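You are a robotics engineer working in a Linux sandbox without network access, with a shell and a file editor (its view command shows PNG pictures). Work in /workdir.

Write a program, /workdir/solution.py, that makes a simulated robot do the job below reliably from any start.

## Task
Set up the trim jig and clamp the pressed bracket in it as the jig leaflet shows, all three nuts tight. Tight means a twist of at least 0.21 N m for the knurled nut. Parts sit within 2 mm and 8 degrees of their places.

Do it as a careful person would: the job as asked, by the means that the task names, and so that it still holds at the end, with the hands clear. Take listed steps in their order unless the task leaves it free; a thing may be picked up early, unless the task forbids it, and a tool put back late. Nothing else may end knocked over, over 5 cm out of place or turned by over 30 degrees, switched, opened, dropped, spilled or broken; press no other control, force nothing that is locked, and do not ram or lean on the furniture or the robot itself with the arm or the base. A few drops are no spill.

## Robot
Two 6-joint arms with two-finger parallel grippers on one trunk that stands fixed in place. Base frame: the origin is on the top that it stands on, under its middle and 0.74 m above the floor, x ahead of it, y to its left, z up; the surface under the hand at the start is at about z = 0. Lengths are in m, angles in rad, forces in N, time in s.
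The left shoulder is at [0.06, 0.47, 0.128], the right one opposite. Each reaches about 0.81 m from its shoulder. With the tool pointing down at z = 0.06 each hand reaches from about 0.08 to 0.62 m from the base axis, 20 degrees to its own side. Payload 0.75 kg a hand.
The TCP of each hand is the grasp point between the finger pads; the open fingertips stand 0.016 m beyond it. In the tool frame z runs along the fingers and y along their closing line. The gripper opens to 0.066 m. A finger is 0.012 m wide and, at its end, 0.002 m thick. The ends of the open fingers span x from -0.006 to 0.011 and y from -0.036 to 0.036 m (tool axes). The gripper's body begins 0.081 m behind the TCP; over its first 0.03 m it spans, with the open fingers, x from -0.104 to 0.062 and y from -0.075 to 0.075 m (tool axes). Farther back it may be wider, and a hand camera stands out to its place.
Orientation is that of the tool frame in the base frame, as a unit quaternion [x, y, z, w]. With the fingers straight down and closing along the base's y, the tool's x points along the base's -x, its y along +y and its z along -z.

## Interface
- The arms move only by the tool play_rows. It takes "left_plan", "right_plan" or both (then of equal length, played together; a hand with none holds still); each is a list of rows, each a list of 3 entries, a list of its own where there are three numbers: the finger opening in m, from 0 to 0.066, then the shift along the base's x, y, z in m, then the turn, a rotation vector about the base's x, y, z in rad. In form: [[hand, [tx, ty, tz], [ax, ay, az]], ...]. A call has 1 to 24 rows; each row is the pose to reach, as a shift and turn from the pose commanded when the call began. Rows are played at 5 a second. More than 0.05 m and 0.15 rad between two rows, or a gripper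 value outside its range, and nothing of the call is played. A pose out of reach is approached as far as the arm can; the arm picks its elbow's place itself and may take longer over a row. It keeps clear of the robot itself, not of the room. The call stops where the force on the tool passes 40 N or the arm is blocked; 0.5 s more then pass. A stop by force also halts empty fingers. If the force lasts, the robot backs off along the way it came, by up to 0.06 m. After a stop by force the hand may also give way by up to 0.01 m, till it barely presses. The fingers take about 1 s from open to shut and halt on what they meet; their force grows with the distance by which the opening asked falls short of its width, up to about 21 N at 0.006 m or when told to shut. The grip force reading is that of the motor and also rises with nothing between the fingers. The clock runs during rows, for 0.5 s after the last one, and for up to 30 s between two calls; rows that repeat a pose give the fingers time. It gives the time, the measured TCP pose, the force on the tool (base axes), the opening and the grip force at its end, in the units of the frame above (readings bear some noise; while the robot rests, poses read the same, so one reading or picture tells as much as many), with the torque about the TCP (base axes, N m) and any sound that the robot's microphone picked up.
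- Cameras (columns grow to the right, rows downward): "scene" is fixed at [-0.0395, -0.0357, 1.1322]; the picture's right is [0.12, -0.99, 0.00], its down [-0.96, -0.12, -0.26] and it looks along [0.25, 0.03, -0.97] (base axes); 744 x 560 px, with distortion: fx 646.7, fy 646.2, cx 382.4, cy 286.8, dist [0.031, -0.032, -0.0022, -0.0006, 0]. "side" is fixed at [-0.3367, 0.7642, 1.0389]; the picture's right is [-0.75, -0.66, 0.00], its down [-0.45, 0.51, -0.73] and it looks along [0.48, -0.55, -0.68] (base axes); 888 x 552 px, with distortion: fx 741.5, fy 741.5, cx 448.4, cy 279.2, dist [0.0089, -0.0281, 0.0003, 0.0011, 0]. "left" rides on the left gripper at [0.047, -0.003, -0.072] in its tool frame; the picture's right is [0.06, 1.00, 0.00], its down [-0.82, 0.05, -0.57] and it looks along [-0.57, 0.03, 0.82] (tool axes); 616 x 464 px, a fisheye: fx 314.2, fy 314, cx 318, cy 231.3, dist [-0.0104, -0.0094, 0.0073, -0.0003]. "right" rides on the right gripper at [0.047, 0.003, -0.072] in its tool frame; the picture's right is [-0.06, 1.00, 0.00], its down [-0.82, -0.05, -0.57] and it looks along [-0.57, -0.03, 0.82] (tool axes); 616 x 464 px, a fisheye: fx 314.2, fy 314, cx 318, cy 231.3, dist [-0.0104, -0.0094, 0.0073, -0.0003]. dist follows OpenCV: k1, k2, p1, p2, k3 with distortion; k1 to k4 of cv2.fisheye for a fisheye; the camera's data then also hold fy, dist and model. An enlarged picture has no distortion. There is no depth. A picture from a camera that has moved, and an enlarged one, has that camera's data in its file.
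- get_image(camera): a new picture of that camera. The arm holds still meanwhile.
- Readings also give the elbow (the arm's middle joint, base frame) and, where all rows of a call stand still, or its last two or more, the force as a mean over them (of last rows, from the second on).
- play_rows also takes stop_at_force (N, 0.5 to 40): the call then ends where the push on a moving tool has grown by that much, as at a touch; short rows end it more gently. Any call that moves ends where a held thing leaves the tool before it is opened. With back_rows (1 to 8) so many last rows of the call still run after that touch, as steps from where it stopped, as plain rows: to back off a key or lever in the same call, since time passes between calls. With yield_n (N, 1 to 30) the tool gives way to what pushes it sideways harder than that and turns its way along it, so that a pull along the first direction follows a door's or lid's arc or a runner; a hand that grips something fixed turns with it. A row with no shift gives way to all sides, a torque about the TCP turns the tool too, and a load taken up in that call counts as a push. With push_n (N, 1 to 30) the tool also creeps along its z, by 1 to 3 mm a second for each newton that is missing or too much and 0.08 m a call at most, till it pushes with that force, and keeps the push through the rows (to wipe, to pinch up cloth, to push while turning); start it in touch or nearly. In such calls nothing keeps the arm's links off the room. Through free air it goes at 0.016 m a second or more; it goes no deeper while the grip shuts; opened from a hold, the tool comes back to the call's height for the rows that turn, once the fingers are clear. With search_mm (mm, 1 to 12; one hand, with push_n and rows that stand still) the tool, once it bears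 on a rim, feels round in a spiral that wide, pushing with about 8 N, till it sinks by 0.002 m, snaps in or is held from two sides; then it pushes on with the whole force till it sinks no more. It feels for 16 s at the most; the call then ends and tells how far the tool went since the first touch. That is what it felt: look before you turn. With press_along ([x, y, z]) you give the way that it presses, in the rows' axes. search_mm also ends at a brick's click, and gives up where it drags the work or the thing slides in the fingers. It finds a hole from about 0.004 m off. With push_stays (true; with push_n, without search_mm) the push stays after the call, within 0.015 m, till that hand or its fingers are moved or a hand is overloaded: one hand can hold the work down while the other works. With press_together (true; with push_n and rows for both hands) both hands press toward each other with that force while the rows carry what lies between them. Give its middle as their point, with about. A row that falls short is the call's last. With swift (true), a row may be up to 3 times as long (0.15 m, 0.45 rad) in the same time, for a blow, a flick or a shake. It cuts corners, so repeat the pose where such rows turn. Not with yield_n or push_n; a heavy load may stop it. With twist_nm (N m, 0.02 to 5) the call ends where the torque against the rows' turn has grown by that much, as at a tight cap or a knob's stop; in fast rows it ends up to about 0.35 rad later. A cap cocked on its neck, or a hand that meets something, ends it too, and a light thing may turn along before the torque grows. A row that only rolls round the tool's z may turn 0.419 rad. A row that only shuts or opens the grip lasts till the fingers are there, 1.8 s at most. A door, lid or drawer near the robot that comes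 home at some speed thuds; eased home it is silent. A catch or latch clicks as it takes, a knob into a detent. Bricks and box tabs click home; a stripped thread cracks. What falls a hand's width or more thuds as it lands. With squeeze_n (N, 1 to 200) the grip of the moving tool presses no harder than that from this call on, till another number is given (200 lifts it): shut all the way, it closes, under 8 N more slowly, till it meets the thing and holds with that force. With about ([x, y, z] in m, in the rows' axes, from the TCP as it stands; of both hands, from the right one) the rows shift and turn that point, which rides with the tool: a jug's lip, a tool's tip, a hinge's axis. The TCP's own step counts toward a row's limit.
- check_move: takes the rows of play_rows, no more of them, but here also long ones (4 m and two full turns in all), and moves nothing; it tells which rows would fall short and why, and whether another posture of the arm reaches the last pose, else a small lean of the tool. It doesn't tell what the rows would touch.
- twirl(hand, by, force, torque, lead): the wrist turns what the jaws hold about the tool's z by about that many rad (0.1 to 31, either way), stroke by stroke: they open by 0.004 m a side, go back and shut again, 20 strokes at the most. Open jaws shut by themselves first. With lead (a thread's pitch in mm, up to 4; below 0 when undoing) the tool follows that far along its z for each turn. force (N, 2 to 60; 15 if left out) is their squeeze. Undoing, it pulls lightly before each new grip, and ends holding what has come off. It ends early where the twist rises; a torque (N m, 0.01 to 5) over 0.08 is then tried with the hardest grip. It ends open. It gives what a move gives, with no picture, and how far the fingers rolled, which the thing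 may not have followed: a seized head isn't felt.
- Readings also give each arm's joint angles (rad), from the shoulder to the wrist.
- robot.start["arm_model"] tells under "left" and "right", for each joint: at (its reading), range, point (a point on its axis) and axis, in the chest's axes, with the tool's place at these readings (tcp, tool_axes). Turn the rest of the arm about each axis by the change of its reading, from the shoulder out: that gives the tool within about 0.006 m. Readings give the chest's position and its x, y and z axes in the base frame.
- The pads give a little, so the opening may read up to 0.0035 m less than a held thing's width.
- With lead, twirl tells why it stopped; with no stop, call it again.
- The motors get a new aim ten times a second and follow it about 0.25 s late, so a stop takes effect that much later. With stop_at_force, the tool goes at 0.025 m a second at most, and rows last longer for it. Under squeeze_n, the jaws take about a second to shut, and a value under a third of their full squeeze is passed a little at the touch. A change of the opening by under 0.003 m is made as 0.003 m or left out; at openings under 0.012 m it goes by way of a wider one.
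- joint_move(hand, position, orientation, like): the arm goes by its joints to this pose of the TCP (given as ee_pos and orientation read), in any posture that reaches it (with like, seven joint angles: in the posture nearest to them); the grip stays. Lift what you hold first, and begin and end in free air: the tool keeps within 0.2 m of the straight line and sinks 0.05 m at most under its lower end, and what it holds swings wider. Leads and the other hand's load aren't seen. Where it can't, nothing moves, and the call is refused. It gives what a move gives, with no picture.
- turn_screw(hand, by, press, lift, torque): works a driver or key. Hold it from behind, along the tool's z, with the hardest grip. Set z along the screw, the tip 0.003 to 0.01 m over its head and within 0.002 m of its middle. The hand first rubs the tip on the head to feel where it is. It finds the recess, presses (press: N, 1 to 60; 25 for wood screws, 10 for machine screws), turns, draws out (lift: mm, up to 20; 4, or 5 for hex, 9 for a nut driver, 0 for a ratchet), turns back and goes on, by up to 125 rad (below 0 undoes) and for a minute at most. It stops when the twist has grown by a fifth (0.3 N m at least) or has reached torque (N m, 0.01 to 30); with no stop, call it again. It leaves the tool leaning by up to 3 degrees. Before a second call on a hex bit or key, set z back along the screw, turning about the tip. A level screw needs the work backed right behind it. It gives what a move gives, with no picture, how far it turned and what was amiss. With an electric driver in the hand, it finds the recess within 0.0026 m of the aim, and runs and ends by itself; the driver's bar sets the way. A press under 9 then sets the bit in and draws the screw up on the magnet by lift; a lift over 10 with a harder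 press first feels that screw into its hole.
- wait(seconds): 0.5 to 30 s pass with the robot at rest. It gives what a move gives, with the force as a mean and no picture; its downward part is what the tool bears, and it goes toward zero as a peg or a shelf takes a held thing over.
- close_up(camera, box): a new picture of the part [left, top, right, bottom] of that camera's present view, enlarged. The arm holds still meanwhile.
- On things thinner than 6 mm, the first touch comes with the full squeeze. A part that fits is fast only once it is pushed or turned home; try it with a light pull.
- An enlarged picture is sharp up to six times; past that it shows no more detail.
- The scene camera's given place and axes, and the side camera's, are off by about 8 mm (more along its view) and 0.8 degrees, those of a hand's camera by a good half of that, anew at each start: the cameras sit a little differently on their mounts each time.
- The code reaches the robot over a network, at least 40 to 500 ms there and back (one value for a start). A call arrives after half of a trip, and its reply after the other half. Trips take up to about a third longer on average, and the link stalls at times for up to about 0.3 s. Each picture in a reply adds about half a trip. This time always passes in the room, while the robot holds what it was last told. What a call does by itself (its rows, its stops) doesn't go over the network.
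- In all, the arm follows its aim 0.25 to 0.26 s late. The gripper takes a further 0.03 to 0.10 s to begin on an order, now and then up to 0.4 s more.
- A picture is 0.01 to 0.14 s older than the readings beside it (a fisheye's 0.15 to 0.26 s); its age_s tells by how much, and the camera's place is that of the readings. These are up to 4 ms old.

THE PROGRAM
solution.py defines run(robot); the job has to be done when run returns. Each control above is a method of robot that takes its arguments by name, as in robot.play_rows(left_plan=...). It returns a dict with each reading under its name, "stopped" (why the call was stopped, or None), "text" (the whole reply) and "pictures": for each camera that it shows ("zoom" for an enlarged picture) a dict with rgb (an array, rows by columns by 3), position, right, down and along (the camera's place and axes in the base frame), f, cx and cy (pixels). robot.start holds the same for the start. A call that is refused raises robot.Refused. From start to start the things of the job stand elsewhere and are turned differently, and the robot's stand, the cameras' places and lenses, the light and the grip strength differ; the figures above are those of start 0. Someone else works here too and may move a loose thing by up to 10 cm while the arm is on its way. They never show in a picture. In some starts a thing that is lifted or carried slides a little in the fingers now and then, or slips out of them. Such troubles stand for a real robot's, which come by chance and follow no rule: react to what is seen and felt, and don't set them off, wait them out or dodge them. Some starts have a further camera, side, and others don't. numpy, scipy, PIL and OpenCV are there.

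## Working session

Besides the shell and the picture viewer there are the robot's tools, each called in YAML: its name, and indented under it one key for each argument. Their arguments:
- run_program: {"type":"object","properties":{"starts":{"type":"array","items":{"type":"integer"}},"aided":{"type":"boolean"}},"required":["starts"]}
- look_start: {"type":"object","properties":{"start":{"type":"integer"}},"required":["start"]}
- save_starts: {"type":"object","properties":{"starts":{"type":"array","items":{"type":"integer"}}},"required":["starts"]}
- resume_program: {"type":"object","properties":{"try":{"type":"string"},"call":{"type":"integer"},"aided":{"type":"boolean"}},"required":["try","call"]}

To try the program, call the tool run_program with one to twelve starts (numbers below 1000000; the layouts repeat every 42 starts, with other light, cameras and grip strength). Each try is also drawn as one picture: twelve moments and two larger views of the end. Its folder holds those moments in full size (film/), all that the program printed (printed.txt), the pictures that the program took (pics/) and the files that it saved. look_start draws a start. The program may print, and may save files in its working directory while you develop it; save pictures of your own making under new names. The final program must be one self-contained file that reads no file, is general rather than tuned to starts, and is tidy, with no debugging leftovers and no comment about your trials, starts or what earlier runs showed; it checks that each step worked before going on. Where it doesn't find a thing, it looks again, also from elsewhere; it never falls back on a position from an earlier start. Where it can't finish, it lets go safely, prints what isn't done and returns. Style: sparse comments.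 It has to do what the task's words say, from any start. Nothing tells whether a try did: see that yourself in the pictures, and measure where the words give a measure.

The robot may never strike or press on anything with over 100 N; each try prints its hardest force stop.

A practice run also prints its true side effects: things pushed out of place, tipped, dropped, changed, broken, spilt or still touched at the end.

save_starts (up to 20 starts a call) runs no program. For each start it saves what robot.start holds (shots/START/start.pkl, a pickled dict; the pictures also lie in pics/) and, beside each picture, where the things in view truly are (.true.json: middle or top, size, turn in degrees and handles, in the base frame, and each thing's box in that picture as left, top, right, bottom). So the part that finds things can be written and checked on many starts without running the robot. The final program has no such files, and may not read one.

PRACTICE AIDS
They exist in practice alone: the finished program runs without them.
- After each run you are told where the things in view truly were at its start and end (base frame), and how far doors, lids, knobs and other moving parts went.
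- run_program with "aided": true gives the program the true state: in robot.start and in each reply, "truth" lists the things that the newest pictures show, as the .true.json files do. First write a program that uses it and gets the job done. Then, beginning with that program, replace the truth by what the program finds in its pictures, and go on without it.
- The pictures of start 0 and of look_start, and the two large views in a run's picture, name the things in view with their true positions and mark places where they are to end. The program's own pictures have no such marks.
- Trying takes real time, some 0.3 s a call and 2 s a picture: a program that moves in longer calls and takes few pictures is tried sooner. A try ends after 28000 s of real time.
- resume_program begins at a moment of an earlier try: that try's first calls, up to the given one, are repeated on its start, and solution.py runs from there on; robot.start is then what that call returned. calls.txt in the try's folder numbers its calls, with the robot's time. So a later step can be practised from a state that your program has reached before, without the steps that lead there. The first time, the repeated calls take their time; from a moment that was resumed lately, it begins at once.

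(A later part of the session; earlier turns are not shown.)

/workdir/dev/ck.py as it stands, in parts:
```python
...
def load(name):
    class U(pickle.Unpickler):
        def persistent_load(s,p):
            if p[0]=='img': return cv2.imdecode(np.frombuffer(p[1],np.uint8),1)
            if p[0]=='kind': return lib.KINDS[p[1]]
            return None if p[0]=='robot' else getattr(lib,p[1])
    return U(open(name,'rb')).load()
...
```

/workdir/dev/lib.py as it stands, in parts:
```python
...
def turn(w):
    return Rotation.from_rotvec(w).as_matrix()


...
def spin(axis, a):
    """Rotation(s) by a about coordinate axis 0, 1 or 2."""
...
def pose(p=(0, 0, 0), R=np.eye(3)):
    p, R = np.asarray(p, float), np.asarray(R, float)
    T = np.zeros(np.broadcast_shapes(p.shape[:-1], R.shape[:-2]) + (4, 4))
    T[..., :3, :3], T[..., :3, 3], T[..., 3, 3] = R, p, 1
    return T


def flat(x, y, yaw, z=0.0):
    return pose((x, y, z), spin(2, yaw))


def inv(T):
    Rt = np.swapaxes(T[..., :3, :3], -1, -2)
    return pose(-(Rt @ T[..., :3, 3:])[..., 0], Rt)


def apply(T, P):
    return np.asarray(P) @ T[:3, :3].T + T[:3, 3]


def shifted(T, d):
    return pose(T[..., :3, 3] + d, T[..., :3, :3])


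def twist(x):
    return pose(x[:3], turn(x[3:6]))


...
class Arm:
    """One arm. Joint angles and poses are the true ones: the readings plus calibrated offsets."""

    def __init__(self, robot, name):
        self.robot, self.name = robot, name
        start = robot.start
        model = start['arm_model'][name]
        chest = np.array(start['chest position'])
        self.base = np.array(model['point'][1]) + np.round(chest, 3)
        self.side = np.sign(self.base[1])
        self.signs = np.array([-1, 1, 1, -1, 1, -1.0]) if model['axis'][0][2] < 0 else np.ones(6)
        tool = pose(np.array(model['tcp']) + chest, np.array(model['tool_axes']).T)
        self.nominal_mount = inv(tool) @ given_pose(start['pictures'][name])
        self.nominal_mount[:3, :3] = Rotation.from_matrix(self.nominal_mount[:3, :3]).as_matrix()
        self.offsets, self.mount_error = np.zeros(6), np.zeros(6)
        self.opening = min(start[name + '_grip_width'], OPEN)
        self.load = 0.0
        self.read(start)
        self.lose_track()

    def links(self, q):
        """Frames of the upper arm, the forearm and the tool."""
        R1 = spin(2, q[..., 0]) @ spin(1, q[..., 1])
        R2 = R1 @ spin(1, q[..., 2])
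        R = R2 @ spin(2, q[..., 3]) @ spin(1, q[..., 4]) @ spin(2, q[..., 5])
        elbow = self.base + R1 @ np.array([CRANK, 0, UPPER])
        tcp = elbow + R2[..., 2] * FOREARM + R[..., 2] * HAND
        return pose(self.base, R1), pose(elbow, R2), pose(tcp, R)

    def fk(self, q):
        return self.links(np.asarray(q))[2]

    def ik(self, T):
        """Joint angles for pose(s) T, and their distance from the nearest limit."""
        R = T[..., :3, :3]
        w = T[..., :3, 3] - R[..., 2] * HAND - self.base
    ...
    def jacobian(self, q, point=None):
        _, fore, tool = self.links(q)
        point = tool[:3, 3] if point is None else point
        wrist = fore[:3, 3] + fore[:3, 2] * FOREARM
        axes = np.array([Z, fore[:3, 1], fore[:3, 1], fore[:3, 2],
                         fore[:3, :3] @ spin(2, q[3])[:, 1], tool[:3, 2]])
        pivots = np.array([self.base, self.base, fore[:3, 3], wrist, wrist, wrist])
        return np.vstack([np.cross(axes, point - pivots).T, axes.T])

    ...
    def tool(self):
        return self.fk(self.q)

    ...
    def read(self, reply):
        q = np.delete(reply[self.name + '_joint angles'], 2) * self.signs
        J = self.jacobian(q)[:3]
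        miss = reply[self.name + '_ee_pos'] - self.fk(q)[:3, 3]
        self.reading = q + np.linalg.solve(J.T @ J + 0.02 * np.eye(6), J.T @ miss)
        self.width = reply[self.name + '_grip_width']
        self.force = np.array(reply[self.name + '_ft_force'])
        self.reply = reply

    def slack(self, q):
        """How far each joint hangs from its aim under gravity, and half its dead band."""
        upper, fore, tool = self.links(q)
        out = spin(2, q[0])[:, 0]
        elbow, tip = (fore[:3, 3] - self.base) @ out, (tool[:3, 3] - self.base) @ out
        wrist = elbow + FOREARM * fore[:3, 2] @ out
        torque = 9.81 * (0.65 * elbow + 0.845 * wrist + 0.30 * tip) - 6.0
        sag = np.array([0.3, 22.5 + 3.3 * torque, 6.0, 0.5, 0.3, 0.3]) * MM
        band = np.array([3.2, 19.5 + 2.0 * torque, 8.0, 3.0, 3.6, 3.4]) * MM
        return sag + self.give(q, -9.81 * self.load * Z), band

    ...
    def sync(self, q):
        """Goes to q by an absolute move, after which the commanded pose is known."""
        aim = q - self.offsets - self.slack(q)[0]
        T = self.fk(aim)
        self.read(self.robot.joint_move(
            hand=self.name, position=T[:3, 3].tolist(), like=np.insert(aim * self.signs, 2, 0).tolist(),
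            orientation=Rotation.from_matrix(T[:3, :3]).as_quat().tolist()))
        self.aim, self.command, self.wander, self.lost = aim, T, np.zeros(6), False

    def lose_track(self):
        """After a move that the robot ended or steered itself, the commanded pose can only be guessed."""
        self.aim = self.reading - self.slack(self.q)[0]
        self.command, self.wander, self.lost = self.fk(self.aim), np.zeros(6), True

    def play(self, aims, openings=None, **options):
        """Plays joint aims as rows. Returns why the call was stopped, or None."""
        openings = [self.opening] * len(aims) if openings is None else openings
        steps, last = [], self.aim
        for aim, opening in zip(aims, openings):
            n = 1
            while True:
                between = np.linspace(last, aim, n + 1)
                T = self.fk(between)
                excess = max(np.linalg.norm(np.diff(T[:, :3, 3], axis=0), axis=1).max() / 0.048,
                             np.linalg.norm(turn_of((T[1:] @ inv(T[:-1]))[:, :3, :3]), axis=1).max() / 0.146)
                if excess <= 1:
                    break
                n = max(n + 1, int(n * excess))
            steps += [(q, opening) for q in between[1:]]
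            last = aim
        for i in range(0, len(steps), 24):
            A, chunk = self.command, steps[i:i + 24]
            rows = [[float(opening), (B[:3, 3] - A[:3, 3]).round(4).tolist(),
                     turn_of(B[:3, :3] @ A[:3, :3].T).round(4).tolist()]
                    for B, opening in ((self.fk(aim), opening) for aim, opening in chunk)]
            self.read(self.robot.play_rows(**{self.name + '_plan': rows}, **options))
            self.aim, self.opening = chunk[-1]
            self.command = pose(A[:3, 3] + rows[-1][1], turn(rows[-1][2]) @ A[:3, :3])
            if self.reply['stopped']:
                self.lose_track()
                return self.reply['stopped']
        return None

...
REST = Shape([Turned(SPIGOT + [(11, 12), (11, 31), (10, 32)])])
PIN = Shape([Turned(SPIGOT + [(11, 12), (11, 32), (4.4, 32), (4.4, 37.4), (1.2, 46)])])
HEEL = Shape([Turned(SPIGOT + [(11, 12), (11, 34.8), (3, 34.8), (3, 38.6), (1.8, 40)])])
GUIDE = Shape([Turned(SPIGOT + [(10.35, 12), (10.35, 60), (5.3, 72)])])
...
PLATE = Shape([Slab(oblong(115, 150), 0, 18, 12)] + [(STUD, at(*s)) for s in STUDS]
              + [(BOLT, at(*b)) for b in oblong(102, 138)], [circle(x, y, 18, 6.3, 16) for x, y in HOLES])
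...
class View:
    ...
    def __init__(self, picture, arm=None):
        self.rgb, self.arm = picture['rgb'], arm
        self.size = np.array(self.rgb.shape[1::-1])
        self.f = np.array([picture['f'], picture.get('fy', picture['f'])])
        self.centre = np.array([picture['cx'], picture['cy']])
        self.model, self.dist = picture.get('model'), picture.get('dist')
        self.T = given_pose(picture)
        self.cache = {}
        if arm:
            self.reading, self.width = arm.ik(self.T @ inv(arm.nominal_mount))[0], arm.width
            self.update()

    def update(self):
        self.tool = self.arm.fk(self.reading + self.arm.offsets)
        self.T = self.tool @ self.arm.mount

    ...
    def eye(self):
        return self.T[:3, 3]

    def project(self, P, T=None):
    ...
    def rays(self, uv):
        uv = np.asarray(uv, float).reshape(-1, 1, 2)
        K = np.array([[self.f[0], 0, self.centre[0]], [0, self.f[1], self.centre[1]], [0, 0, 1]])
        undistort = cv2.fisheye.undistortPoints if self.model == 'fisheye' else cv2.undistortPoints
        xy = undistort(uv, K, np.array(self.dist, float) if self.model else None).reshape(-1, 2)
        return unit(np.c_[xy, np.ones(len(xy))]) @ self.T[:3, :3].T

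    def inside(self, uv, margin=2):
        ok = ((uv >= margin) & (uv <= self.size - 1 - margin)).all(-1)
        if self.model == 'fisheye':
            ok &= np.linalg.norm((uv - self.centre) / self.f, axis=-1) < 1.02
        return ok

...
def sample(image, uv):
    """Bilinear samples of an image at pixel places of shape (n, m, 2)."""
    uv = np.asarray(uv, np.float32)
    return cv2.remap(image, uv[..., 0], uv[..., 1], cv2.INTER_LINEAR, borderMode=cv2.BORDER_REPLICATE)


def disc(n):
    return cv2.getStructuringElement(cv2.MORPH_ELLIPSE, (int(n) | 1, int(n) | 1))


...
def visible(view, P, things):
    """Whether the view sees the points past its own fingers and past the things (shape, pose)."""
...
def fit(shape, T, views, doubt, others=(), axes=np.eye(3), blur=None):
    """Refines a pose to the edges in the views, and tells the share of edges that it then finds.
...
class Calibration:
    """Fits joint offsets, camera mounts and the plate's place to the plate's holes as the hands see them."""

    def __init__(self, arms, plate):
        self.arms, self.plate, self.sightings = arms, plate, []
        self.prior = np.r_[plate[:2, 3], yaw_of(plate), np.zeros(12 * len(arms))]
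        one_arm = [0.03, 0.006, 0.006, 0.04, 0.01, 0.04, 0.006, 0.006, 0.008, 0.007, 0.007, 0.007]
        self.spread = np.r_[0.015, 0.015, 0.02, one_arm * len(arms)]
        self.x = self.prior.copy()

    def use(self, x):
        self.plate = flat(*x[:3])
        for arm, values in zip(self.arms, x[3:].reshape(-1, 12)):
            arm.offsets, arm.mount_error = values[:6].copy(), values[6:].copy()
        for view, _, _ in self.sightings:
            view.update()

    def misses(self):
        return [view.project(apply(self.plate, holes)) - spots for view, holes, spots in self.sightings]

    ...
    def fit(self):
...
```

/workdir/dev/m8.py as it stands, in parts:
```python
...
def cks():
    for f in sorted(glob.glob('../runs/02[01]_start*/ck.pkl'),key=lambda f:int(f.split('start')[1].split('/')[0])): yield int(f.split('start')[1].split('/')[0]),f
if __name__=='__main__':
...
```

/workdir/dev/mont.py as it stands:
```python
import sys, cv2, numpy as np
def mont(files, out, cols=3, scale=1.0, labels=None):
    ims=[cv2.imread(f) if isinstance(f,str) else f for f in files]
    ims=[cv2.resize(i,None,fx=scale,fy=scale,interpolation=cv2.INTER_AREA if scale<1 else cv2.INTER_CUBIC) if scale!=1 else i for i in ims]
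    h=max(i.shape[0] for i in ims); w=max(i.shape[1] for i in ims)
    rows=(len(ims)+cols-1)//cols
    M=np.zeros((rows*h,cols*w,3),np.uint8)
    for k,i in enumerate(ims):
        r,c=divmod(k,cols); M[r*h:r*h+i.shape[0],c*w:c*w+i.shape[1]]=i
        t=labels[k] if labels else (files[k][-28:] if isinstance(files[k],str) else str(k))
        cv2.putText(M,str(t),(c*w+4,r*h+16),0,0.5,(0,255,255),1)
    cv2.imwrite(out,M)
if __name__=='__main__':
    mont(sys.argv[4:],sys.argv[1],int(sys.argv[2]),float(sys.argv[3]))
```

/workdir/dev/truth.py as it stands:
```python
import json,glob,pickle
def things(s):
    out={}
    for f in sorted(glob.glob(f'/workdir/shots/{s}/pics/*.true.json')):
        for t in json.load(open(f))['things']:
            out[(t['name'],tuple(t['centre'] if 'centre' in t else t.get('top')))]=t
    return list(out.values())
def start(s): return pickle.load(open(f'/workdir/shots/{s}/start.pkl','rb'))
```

View /workdir/v/m1.png

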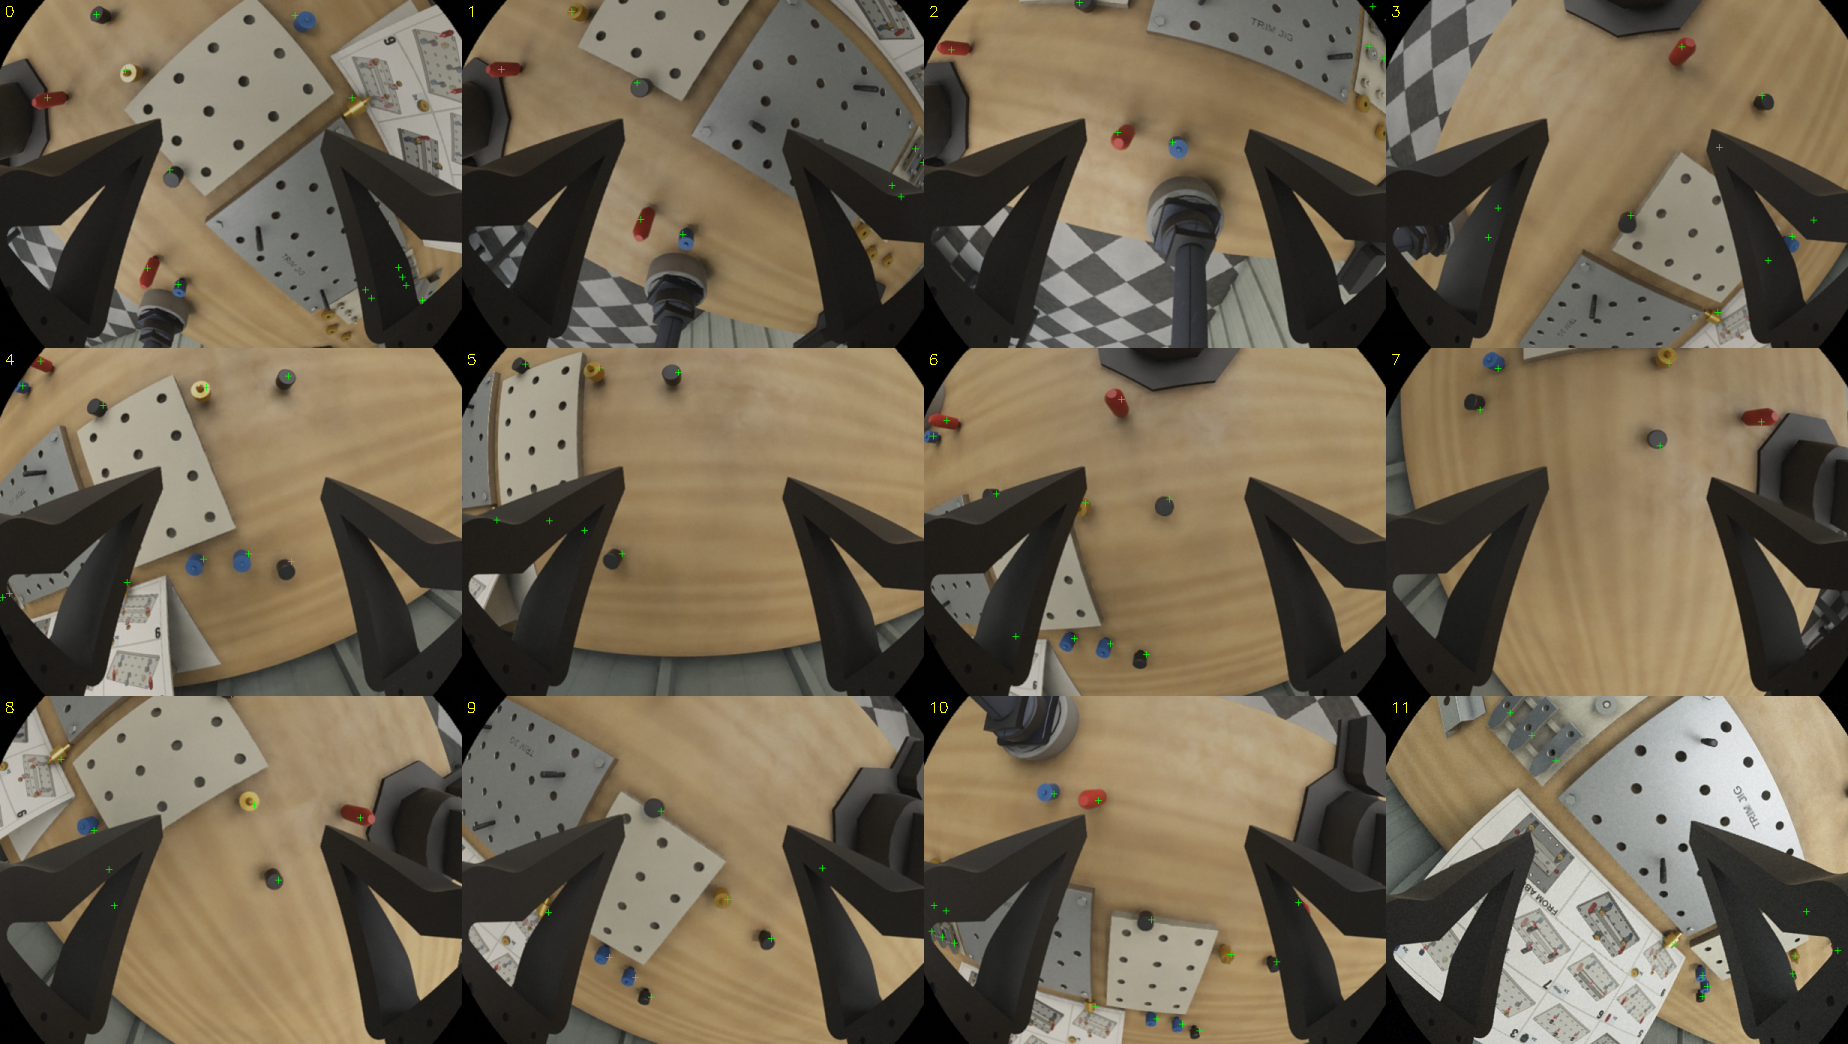

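```bash
cd /workdir/dev; cat > m10.py <<'EOF'
from ck import *
from m8 import cks
import truth
def blobs(v):
    L=np.log(cv2.GaussianBlur(v.rgb.astype(np.float32),(0,0),0.8)+8); a=L[...,0]-L[...,1]; b=L[...,2]-L[...,1]
    m=((b-a>0.25)|(a+0.3*b>0.4))&(v.rgb.max(2)>40)
    n,lab,st,ce=cv2.connectedComponentsWithStats(m.astype(np.uint8)); return ce[1:][st[1:,4]>60]
def gauge(views,s):
    out=[]
    for name in ('left','right'):
        d=[]
        for v in views:
            if v.arm.name!=name: continue
            B=blobs(v)
            if not len(B): continue
            for t in truth.things(s):
                if t['name'][:3] in('red','blu') and t['tilt']==0:
                    p=np.array(t['centre'])+(0,0,0.003)
                    if np.linalg.norm(p-v.eye)>0.4 or not visible(v,p+np.array([(0,0,0.03),(0.015,0,0),(-0.015,0,0),(0,0.015,0),(0,-0.015,0)]),[]).all(): continue
                    g=np.linalg.norm(B-v.project(p),axis=1)
                    if g.min()<20:
                        r=v.rays(B[g.argmin()])[0]; d.append((v.eye+r*(p[2]-v.eye[2])/r[2]-p)[:2]*1e3)
        out.append((np.median(d,0),np.std(d,0)) if d else None)
    return out
for s,f in cks():
    c,views,sc,tr=load(f); cal=c.calibration
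    r0=np.sqrt(np.mean(np.concatenate(cal.misses())**2)); g0=gauge(views,s)[0]
    one=[0.03,0.008,0.008,0.07,0.03,0.07,0.005,0.005,0.007,0.007,0.007,0.007]
    cal.spread=np.r_[0.015,0.015,0.02,one*2]; cal.fit(); cal.fit()
    for v in views: v.update()
    print(s,round(r0,2),round(np.sqrt(np.mean(np.concatenate(cal.misses())**2)),2),g0,gauge(views,s)[0],np.degrees(cal.x[2]).round(2))
    if s in(3,8,19,37): print('   ',cal.x[3:15]*1e3); print('   ',cal.x[15:]*1e3)
EOF
python3 m10.py
```

```text
0 0.24 0.24 (array([-0.07,  4.44]), array([3.14, 2.83])) (array([-0.12,  4.38]), array([3.13, 2.82])) 0.51
1 0.23 0.23 (array([-1.13, -0.68]), array([2.04, 1.41])) (array([-1.12, -0.66]), array([2.04, 1.41])) 0.09
2 0.27 0.27 (array([6.04, 0.41]), array([2.52, 2.11])) (array([6.03, 0.41]), array([2.51, 2.09])) 0.19
3 0.29 0.29 (array([ 2.27, -4.66]), array([2.66, 2.06])) (array([ 2.21, -4.68]), array([2.63, 2.09])) -0.9
    [ 14.37  -1.01  -1.31 -73.82 -36.17 144.23   0.21  -3.66  -2.73  -4.08   0.85   2.77]
    [-27.85  -9.49   9.67  24.37  16.73 100.25  -1.14   2.42  -1.36  -1.27  -5.    -2.58]
5 0.25 0.25 (array([-2.09,  0.36]), array([1.22, 1.57])) (array([-2.08,  0.31]), array([1.22, 1.58])) 0.31
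8 0.36 0.36 (array([ 1.91, -7.69]), array([4.33, 3.09])) (array([ 1.93, -7.76]), array([4.35, 3.1 ])) -0.97
    [  6.45   1.31 -14.32 -75.19  -9.97 -36.91  -4.96  -1.02   4.01   1.03  -2.04  -1.73]
    [  25.52    2.2    10.66 -123.45   27.8   -49.94   -2.14    5.82    2.17   -0.49    6.1     2.99]
19 0.39 0.39 (array([-4.29,  2.94]), array([2.1 , 2.03])) (array([-4.22,  3.11]), array([2.13, 2.07])) -0.0
    [-20.14   9.41   2.17  66.44  11.93 -28.09  -3.98  -0.92   2.52   0.39   5.08   3.35]
    [ -0.98   1.71 -11.15  16.06  29.56  31.04  -0.64   0.69  -0.31   2.92   2.08   1.76]
20 0.19 0.19 (array([ 2.4 , -1.31]), array([1.41, 1.48])) (array([ 2.42, -1.35]), array([1.41, 1.47])) -0.29
24 0.21 0.21 (array([4.65, 3.02]), array([2.15, 1.25])) (array([4.62, 2.97]), array([2.13, 1.22])) 0.07
31 0.2 0.2 (array([-8.28, -0.92]), array([2.79, 3.02])) (array([-8.17, -0.33]), array([2.75, 3.05])) 0.66
37 0.28 0.27 (array([7.27, 1.82]), array([3.01, 2.24])) (array([7.33, 1.96]), array([3.  , 2.11])) 0.03
    [ 20.7   -5.52   9.89 -44.3  -25.18  -0.92   6.61  -0.96  -7.88 -12.01   3.19   2.26]
    [-22.19  -4.34   1.04  60.82 -26.51 -29.04   4.68   7.43 -10.38  -7.4    1.62  -0.03]
```

```bash
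cd /workdir/dev; cat > m11.py <<'EOF'
from ck import *
from m8 import cks
import truth
SH={'red':GUIDE,'blu':HEEL,'bla':REST,'bra':PIN}
for s,f in cks():
    c,views,sc,tr=load(f); out=[]
    for t in truth.things(s):
        k=t['name'][:3]
        if k in SH and t['tilt']==0 and t['foot_top_z'][0]==0:
            p=np.array(t['centre']); T=pose(p*(1,1,0))
            vs=[v for v in views if v.arm.name=='left' and np.linalg.norm(p-v.eye)<0.42 and visible(v,p+np.array([(0,0,0.03),(0.015,0,0),(-0.015,0,0),(0,0.015,0),(0,-0.015,0)]),c.world.things()).all()]
            if len(vs)<3: continue
            T2,sup=fit(SH[k],T,vs,[.005,.005,.003,1e-4,1e-4,1e-4])
            each=np.array([fit(SH[k],T2,[v],[.002,.002,1e-5,1e-4,1e-4,1e-4])[0][:2,3] for v in vs])
            out.append('(%3.0f %3.0f: %4.1f %4.1f %4.1f |%.1f %.2f)'%(*(p[:2]*1e3),*((T2-T)[:3,3]*1e3),np.sqrt(each.var(0).sum())*1e3,sup))
    if s in (8,31,37,19,1): print(s,*out)
EOF
python3 m11.py
```

```text
1 ( 79 245: -0.6 -1.6 -0.1 |0.6 0.75) (351 403: -0.8 -1.3 -0.4 |0.3 0.75) (489 317: -0.9 -1.6 -1.9 |0.3 0.70) ( 91  24: -0.1 -2.3  0.9 |0.3 0.55) (179 368: -1.3 -1.7 -0.7 |0.6 0.62) (421 340: -0.5 -1.2 -1.2 |0.5 0.64) (475  85: -0.7 -1.1 -0.5 |0.9 0.63) (172 197: -1.3 -1.2 -0.7 |0.4 0.62) (225 398: -0.9 -1.2 -0.5 |0.5 0.61) (222 302: -0.6 -1.3 -0.6 |0.7 0.59)
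8 (310 411:  4.4 -8.3 -1.2 |0.7 0.77) (536 325:  4.3 -12.0  0.2 |0.4 0.74) (290 310:  2.7 -8.3 -1.7 |0.5 0.63) ( 92  96: -2.1 -6.5 -0.5 |0.4 0.71) (181 383:  3.1 -6.4 -1.4 |0.5 0.72) (485 221: -4.0 -6.1 -0.8 |0.8 0.25) (501 277:  3.8 -11.3  0.1 |0.7 0.60) ( 90  32: -2.4 -6.3 -0.3 |0.4 0.67)
19 (142 113: -3.5  2.6  1.0 |0.4 0.72) (192 183: -4.2  2.8 -0.5 |0.6 0.70) (323 270: -3.6  3.5 -2.3 |0.8 0.64) (153 226: -3.0  3.4 -1.0 |0.6 0.64) (540 184: -3.5  2.5 -3.4 |0.9 0.57) (371 277: -4.2  3.4 -2.8 |0.7 0.59) (188  54: -3.8  2.8 -0.3 |0.5 0.58)
31 (157 352: -7.9 -3.1 -0.2 |0.8 0.71) (373 388: -7.0 -0.9  0.7 |0.5 0.57) (266 385: -7.9 -1.6  0.4 |0.5 0.65) (201 187: -5.5 -1.8 -0.5 |0.5 0.62) (207 317: -6.8 -2.2 -0.5 |0.6 0.65)
37 (280 268:  4.2  1.3  2.0 |1.3 0.60) (211 137:  5.2  1.8  0.3 |1.2 0.58) (398 226:  4.0  1.7 -0.4 |1.6 0.49) (138 -125:  6.6  0.4 -0.1 |0.8 0.51) (104 197:  5.4  1.1 -0.2 |1.0 0.55) (499 142:  5.5  1.5  0.2 |2.2 0.50) (551 103:  5.5  2.3  1.6 |1.8 0.46) (186  86:  5.8  2.0 -0.1 |0.8 0.53) (466 -94:  6.8  1.7  0.2 |1.1 0.47)
```

```bash
cd /workdir/dev; cat > m12.py <<'EOF'
from ck import *
from m8 import cks
import lib,sys
def fitx(c,extra):
    cal=c.calibration; arms=c.arms
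    one=[0.03,0.008,0.008,0.07,0.03,0.07,0.005,0.005,0.007,0.007,0.007,0.007]
    names=['bx','by','bz','tx','ty','up','fore','f1','f2','f4','k1','k2','k3','k4','k5']
    sp=dict(bx=.005,by=.005,bz=.003,tx=.005,ty=.005,up=.002,fore=.002,f1=.003,f2=.005,f4=.02,k1=.01,k2=.01,k3=.01,k4=.01,k5=.01)
    n=len(extra); spread=np.r_[0.015,0.015,0.02,one*2,[sp[e] for e in extra]*2]; prior=np.r_[cal.prior,np.zeros(2*n)]
    def res(x):
        cal.use(x[:27]); out=[]
        for v,holes,spots in cal.sightings:
            a=v.arm; e=dict.fromkeys(names,0.); e.update(zip(extra,x[27:].reshape(2,-1)[arms.index(a)]))
            q=v.reading+a.offsets
            u,f,t=a.links(q); o=spin(2,q[0])[:,0]; el=(f[:3,3]-a.base)@o; tip=(t[:3,3]-a.base)@o; wr=el+0.3*f[:3,2]@o
            q=q+np.array([0,e['f1']*(9.81*(0.65*el+0.845*wr+0.3*tip)-6),e['f2']*(9.81*(0.845*(wr-el)+0.3*(tip-el))-3),0,e['f4']*(tip-wr)/0.2,0])+np.array([0,e['k1']*(q[1]-.5),e['k2']*(q[2]-1.3),e['k3']*q[3],e['k4']*(q[4]-1.3),e['k5']*q[5]])
            u,f,t=a.links(q); t=shifted(t,u[:3,2]*e['up']+f[:3,2]*e['fore'])
            T=pose(a.base+(e['bx'],e['by'],e['bz']),turn([e['tx'],e['ty'],0]))@pose(-a.base)@t@a.mount
            out.append(v.project(apply(cal.plate,holes),T)-spots)
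        m=np.concatenate(out).ravel()/0.5
        res.rms=np.sqrt(np.mean(m**2))*0.5
        return np.r_[m/(1+m**2/4)**0.25,(x-prior)/spread]
    r=least_squares(res,np.r_[cal.x,np.zeros(2*n)],x_scale=spread,max_nfev=12,ftol=1e-4); res(r.x)
    return round(res.rms,3),r.x
for s,f in cks():
    if s not in(8,19,37,3,2,1): continue
    c,views,sc,tr=load(f)
    print(s,[ (fitx(c,e)[0]) for e in ([],['bx','by'],['bx','by','bz','tx','ty'],['bx','by','up','fore'],['bx','by','f1','f2','f4'],['bx','by','k1','k2'],['bx','by','k3','k4','k5'])])
    r,x=fitx(c,['bx','by','bz','tx','ty','f1','f2','f4','k3','k4','k5']); print('   ',r,x[27:38]*1e3,x[38:]*1e3)
EOF
python3 m12.py | sed 's/np.float64//g'
```

```text
1 [(0.234), (0.233), (0.213), (0.229), (0.215), (0.226), (0.221)]
    0.188 [-0.24  1.08  2.79  4.26 -0.08 -1.21  2.98  1.76  1.38  0.28 -0.4 ] [-0.1   1.06 -0.7  -1.99 -0.08  0.84 -2.97  1.46  1.65  1.19  0.32]
2 [(0.273), (0.272), (0.186), (0.265), (0.245), (0.252), (0.249)]
    0.147 [-1.15  0.24  1.42 -0.15 -0.91 -0.54  0.59  7.15 -3.18  4.35 -0.24] [-0.93  0.85 -1.05  6.17  6.88  1.22  1.7  -5.96 -1.39 -1.49  0.4 ]
3 [(0.294), (0.232), (0.213), (0.221), (0.213), (0.215), (0.228)]
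    0.189 [-1.8   3.32  2.9   3.13 -0.45 -1.5   0.57  4.12 -0.2   1.58 -0.03] [ 1.46 -1.5   0.04  1.88  0.29  0.2  -2.21 -1.69  1.72  0.05  0.34]
8 [(0.363), (0.355), (0.193), (0.35), (0.347), (0.349), (0.342)]
    0.183 [ 0.58  0.25  2.28  1.    1.41 -0.82  0.74  2.44 -1.58  0.84 -0.14] [  1.19   0.9    0.81 -11.29  -9.64  -0.1    0.02  -2.14   1.7   -1.11   0.4 ]
19 [(0.393), (0.387), (0.188), (0.367), (0.341), (0.383), (0.36)]
    0.174 [-0.84  0.7   2.22 10.58 -9.98 -0.75  4.17  3.87 -0.99  2.92 -0.19] [ 2.36  2.06 -0.6   2.97  7.39 -0.21 -0.01  0.5  -0.11  0.76  0.25]
37 [(0.273), (0.181), (0.176), (0.171), (0.167), (0.173), (0.173)]
    0.153 [-0.44  2.81  1.83  0.9   1.1  -0.24  5.55  8.09 -0.11  7.2  -0.37] [-0.33 -2.66 -0.09 -0.58  0.78  0.23 -1.03  1.16  0.15  1.26  0.47]
```

```bash
cd /workdir; python3 - <<'EOF'
s=open('src/10_arm.py').read()
s=s.replace('''    """One arm. Joint angles and poses are the true ones: the readings plus calibrated offsets."""''','''    """One arm. Joint angles and poses are the calibrated ones; those of the robot's own model are called plain."""''')
s=s.replace("self.offsets, self.mount_error = np.zeros(6), np.zeros(6)","self.offsets, self.mount_error, self.stand = np.zeros(6), np.zeros(6), np.eye(4)")
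s=s.replace('''    def links(self, q):
        """Frames of the upper arm, the forearm and the tool."""
''','''    def plain_links(self, q):
        """Frames of the upper arm, the forearm and the tool."""
''')
s=s.replace('''    def fk(self, q):
        return self.links(np.asarray(q))[2]

    def ik(self, T):
        """Joint angles for pose(s) T, and their distance from the nearest limit."""
''','''    def links(self, q):
        return [self.stand @ T for T in self.plain_links(q)]

    def plain_fk(self, q):
        return self.plain_links(np.asarray(q))[2]

    def fk(self, q):
        return self.stand @ self.plain_fk(q)

    def ik(self, T):
        """Joint angles for pose(s) T, and their distance from the nearest limit."""
        return self.plain_ik(inv(self.stand) @ T)

    def plain_ik(self, T):
''')
s=s.replace("        _, fore, tool = self.links(q)\n        point =","        upper, fore, tool = self.links(q)\n        point =")
s=s.replace("pivots = np.array([self.base, self.base, fore[:3, 3], wrist, wrist, wrist])","pivots = np.array([upper[:3, 3], upper[:3, 3], fore[:3, 3], wrist, wrist, wrist])")
s=s.replace("miss = reply[self.name + '_ee_pos'] - self.fk(q)[:3, 3]","miss = reply[self.name + '_ee_pos'] - self.plain_fk(q)[:3, 3]")
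s=s.replace("        upper, fore, tool = self.links(q)\n        out = spin","        _, fore, tool = self.plain_links(q)\n        out = spin")
s=s.replace("        T = self.fk(aim)\n        self.read(self.robot.joint_move","        T = self.plain_fk(aim)\n        self.read(self.robot.joint_move")
s=s.replace("self.command, self.wander, self.lost = self.fk(self.aim), np.zeros(6), True","self.command, self.wander, self.lost = self.plain_fk(self.aim), np.zeros(6), True")
s=s.replace("                T = self.fk(between)","                T = self.plain_fk(between)")
s=s.replace("for B, opening in ((self.fk(aim), opening)","for B, opening in ((self.plain_fk(aim), opening)")
open('src/10_arm.py','w').write(s)
s=open('src/20_view.py').read()
s=s.replace("arm.ik(self.T @ inv(arm.nominal_mount))","arm.plain_ik(self.T @ inv(arm.nominal_mount))")
open('src/20_view.py','w').write(s)
s=open('src/30_calib.py').read()
s=s.replace('''"""Fits joint offsets, camera mounts and the plate's place to the plate's holes as the hands see them."""''','''"""Fits joint offsets, camera mounts, the arms' feet and the plate's place to the holes that the hands see."""''')
s=s.replace("np.zeros(12 * len(arms))]","np.zeros(17 * len(arms))]")
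s=s.replace("one_arm = [0.03, 0.006, 0.006, 0.04, 0.01, 0.04, 0.006, 0.006, 0.008, 0.007, 0.007, 0.007]","one_arm = [0.025, 0.006, 0.007, 0.06, 0.025, 0.06] + [0.005] * 3 + [0.006] * 3 + [0.004, 0.004, 0.002, 0.007, 0.007]")
s=s.replace("x[3:].reshape(-1, 12)","x[3:].reshape(-1, 17)")
s=s.replace("arm.offsets, arm.mount_error = values[:6].copy(), values[6:].copy()","""arm.offsets, arm.mount_error = values[:6].copy(), values[6:12].copy()
            foot = pose(arm.base * (1, 1, 0))
            arm.stand = foot @ twist(np.r_[values[12:], 0]) @ inv(foot)""")
open('src/30_calib.py','w').write(s)
EOF
grep -n "self.fk\|\.fk(" src/10_arm.py; python3 dev/build.py; cd dev; cat > up1.py <<'EOF'
from ck import *
from m8 import cks
import lib,os
def save(name,o):
    class P(pickle.Pickler):
        def persistent_id(s,o):
            if isinstance(o,type) and getattr(lib,o.__name__,None) is o and o.__module__=='lib': return ('cls',o.__name__)
            if isinstance(o,np.ndarray) and o.dtype==np.uint8 and o.ndim==3 and o.size>200000: return ('img',cv2.imencode('.png',o)[1].tobytes())
            if isinstance(o,Shape): return ('cls',[k for k,x in vars(lib).items() if x is o][0])
            if type(o).__name__=='Kind': return ('kind',o.name)
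    with open(name,'wb') as f: P(f,4).dump(o)
if __name__=='__main__':
  os.makedirs('../data',exist_ok=True)
  for s,f in cks():
    c,views,sc,tr=load(f); old=c.calibration
    for a in c.arms: a.stand=np.eye(4)
    cal=Calibration(c.arms,flat(*old.prior[:3])); cal.sightings=old.sightings
    cal.x=np.r_[old.x[:15],np.zeros(5),old.x[15:],np.zeros(5)]; cal.fit(); cal.fit(); c.calibration=cal; c.world.fixtures[PLATE]=cal.plate
    for v in views: v.update()
    print(s,np.sqrt(np.mean(np.concatenate(cal.misses())**2)).round(2),np.degrees(cal.x[2]).round(2),cal.x[15:20]*1e3,cal.x[32:]*1e3)
    save(f'../data/s{s}.pkl',(c,views,sc,tr))
EOF
python3 up1.py; python3 - <<'EOF'
s=open('m8.py').read()
s=s.replace("""    for f in sorted(glob.glob('../runs/02[01]_start*/ck.pkl'),key=lambda f:int(f.split('start')[1].split('/')[0])): yield int(f.split('start')[1].split('/')[0]),f""","""    for s in sorted(int(f.split('/s')[-1][:-4]) for f in glob.glob('../data/s*.pkl')): yield s,f'../data/s{s}.pkl'""")
open('m8.py','w').write(s)
EOF
python3 m11.py
```

```text
84:        return self.fk(self.q)
1023 lines
0 0.21 0.55 [-0.63  1.21  1.2   4.78 -0.25] [0.1  0.14 1.25 2.56 3.41]
1 0.21 0.06 [ 0.2   0.89  1.55  3.33 -2.76] [-0.35  0.45  0.22 -1.42 -0.21]
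2 0.19 0.15 [-0.62 -0.04 -0.2   1.9   1.06] [-0.84  0.73 -0.03  6.41  7.89]
3 0.21 -0.73 [-1.19  2.91  1.28  3.46 -1.04] [ 1.   -1.74  1.15  3.07 -0.16]
5 0.2 0.19 [ 1.4  -1.36  0.32 -3.42  1.88] [-0.37 -0.2   0.44 -2.03 -6.84]
8 0.19 -0.94 [0.5  0.75 1.23 2.7  2.26] [  0.71  -0.01   1.02 -11.05 -10.86]
19 0.19 0.13 [ -0.47   0.74   0.76  13.   -11.17] [ 1.5   1.07 -0.65  2.67  7.92]
20 0.16 -0.19 [-0.95  1.49  0.95  4.78 -0.7 ] [ 0.68 -0.35  0.16 -0.08 -3.69]
24 0.19 0.11 [-0.62 -0.49  0.87  3.68 -0.63] [ 0.54 -0.6   0.38  3.1   1.48]
31 0.18 0.45 [ 1.63  0.4   0.96 -1.01 -2.45] [-1.74  0.25 -0.53 -0.3  -4.41]
37 0.18 0.07 [-0.09  2.47  0.48 -0.95 -3.02] [-0.37 -2.44  0.05 -0.24  0.59]
1 ( 79 245: -0.8 -1.4  0.1 |0.6 0.75) (351 403: -0.5 -0.9  0.7 |0.4 0.75) (489 317: -0.3 -1.2 -0.4 |0.2 0.74) ( 91  24: -0.1 -2.1  0.7 |0.3 0.56) (179 368: -1.3 -1.5 -0.1 |0.4 0.62) (421 340: -0.2 -0.9 -0.0 |0.3 0.66) (475  85: -0.4 -0.8  0.1 |0.6 0.64) (172 197: -1.3 -1.1 -0.4 |0.3 0.62) (225 398: -0.8 -0.9  0.2 |0.4 0.63) (222 302: -0.5 -1.1 -0.2 |0.6 0.60)
8 (310 411:  5.3 -7.1 -0.4 |0.7 0.76) (536 325:  5.1 -10.6  0.6 |0.4 0.74) (290 310:  3.7 -7.1 -1.0 |0.5 0.63) ( 92  96: -0.9 -5.6  0.0 |0.5 0.70) (181 383:  4.0 -5.2 -0.5 |0.4 0.75) (485 221: -3.2 -5.0 -0.5 |1.0 0.25) (501 277:  5.0 -10.2 -0.3 |0.8 0.61) ( 90  32: -1.1 -5.4  0.1 |0.5 0.68)
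19 (142 113: -3.8  1.6  0.5 |0.4 0.73) (192 183: -4.6  1.8 -0.6 |0.4 0.72) (323 270: -4.3  2.8  0.1 |0.4 0.70) (153 226: -4.1  2.1 -0.9 |0.3 0.66) (540 184: -3.6  3.3 -0.2 |0.6 0.60) (371 277: -4.3  3.0  0.3 |0.4 0.61) (188  54: -3.6  2.1 -0.3 |0.3 0.60)
31 (157 352: -6.8 -3.2  0.4 |0.8 0.71) (373 388: -5.7 -1.6  1.3 |0.6 0.58) (266 385: -6.6 -2.0  0.8 |0.6 0.66) (201 187: -5.0 -2.1 -0.1 |0.5 0.61) (207 317: -5.8 -2.5  0.1 |0.6 0.65)
37 (280 268:  4.1  1.3 -0.4 |0.8 0.69) (211 137:  4.8  1.3 -0.8 |0.8 0.65) (398 226:  5.0  1.5 -1.4 |0.7 0.56) (138 -125:  5.9  0.4 -0.1 |0.2 0.53) (104 197:  4.4  0.7 -1.8 |0.4 0.62) (499 142:  5.6  1.5 -0.8 |0.9 0.61) (551 103:  5.5  2.3 -0.1 |0.7 0.52) (186  86:  5.4  1.6 -0.6 |0.4 0.56) (466 -94:  5.5  1.6  0.4 |0.5 0.50)
```

```bash
cd /workdir/dev; cat > m13.py <<'EOF'
from ck import *
from m8 import cks
def mosaic(c,views,z=0.01,low=(-0.05,-0.85),high=(0.7,0.55),cell=0.002):
    xs,ys=(np.arange(a,b,cell) for a,b in zip(low,high)); P=np.stack(np.broadcast_arrays(xs[:,None],ys[None],z),-1)
    acc=np.zeros(P.shape); W=np.zeros(P.shape[:2])+1e-9
    for v in views:
        uv=v.project(P); g=np.stack(np.meshgrid(np.arange(0,616,4.),np.arange(0,464,4.)),-1).reshape(-1,2)
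        r=v.rays(g); free=visible(v,v.eye+r*0.2,[]).reshape(116,154).astype(np.uint8); free=cv2.erode(free,disc(5)).astype(np.float32)
        d=P-v.eye; n=np.linalg.norm(d,axis=2); w=sample(free,uv/4)*v.inside(uv)*(-d[...,2]/n)**8/n**2
        acc+=sample(v.rgb,uv)*w[...,None]; W+=w
    return np.ascontiguousarray((acc/W[...,None]).astype(np.uint8)[::-1,::-1,::-1])
if __name__=='__main__':
  ims=[];lab=[]
  for s,f in cks():
    if s in(0,1): continue
    c,views,sc,tr=load(f); ims.append(mosaic(c,views)); lab.append(s)
  mont(ims,'../v/m1.png',3,0.95,lab)
EOF
python3 m13.py
```

```text
(no output)
```

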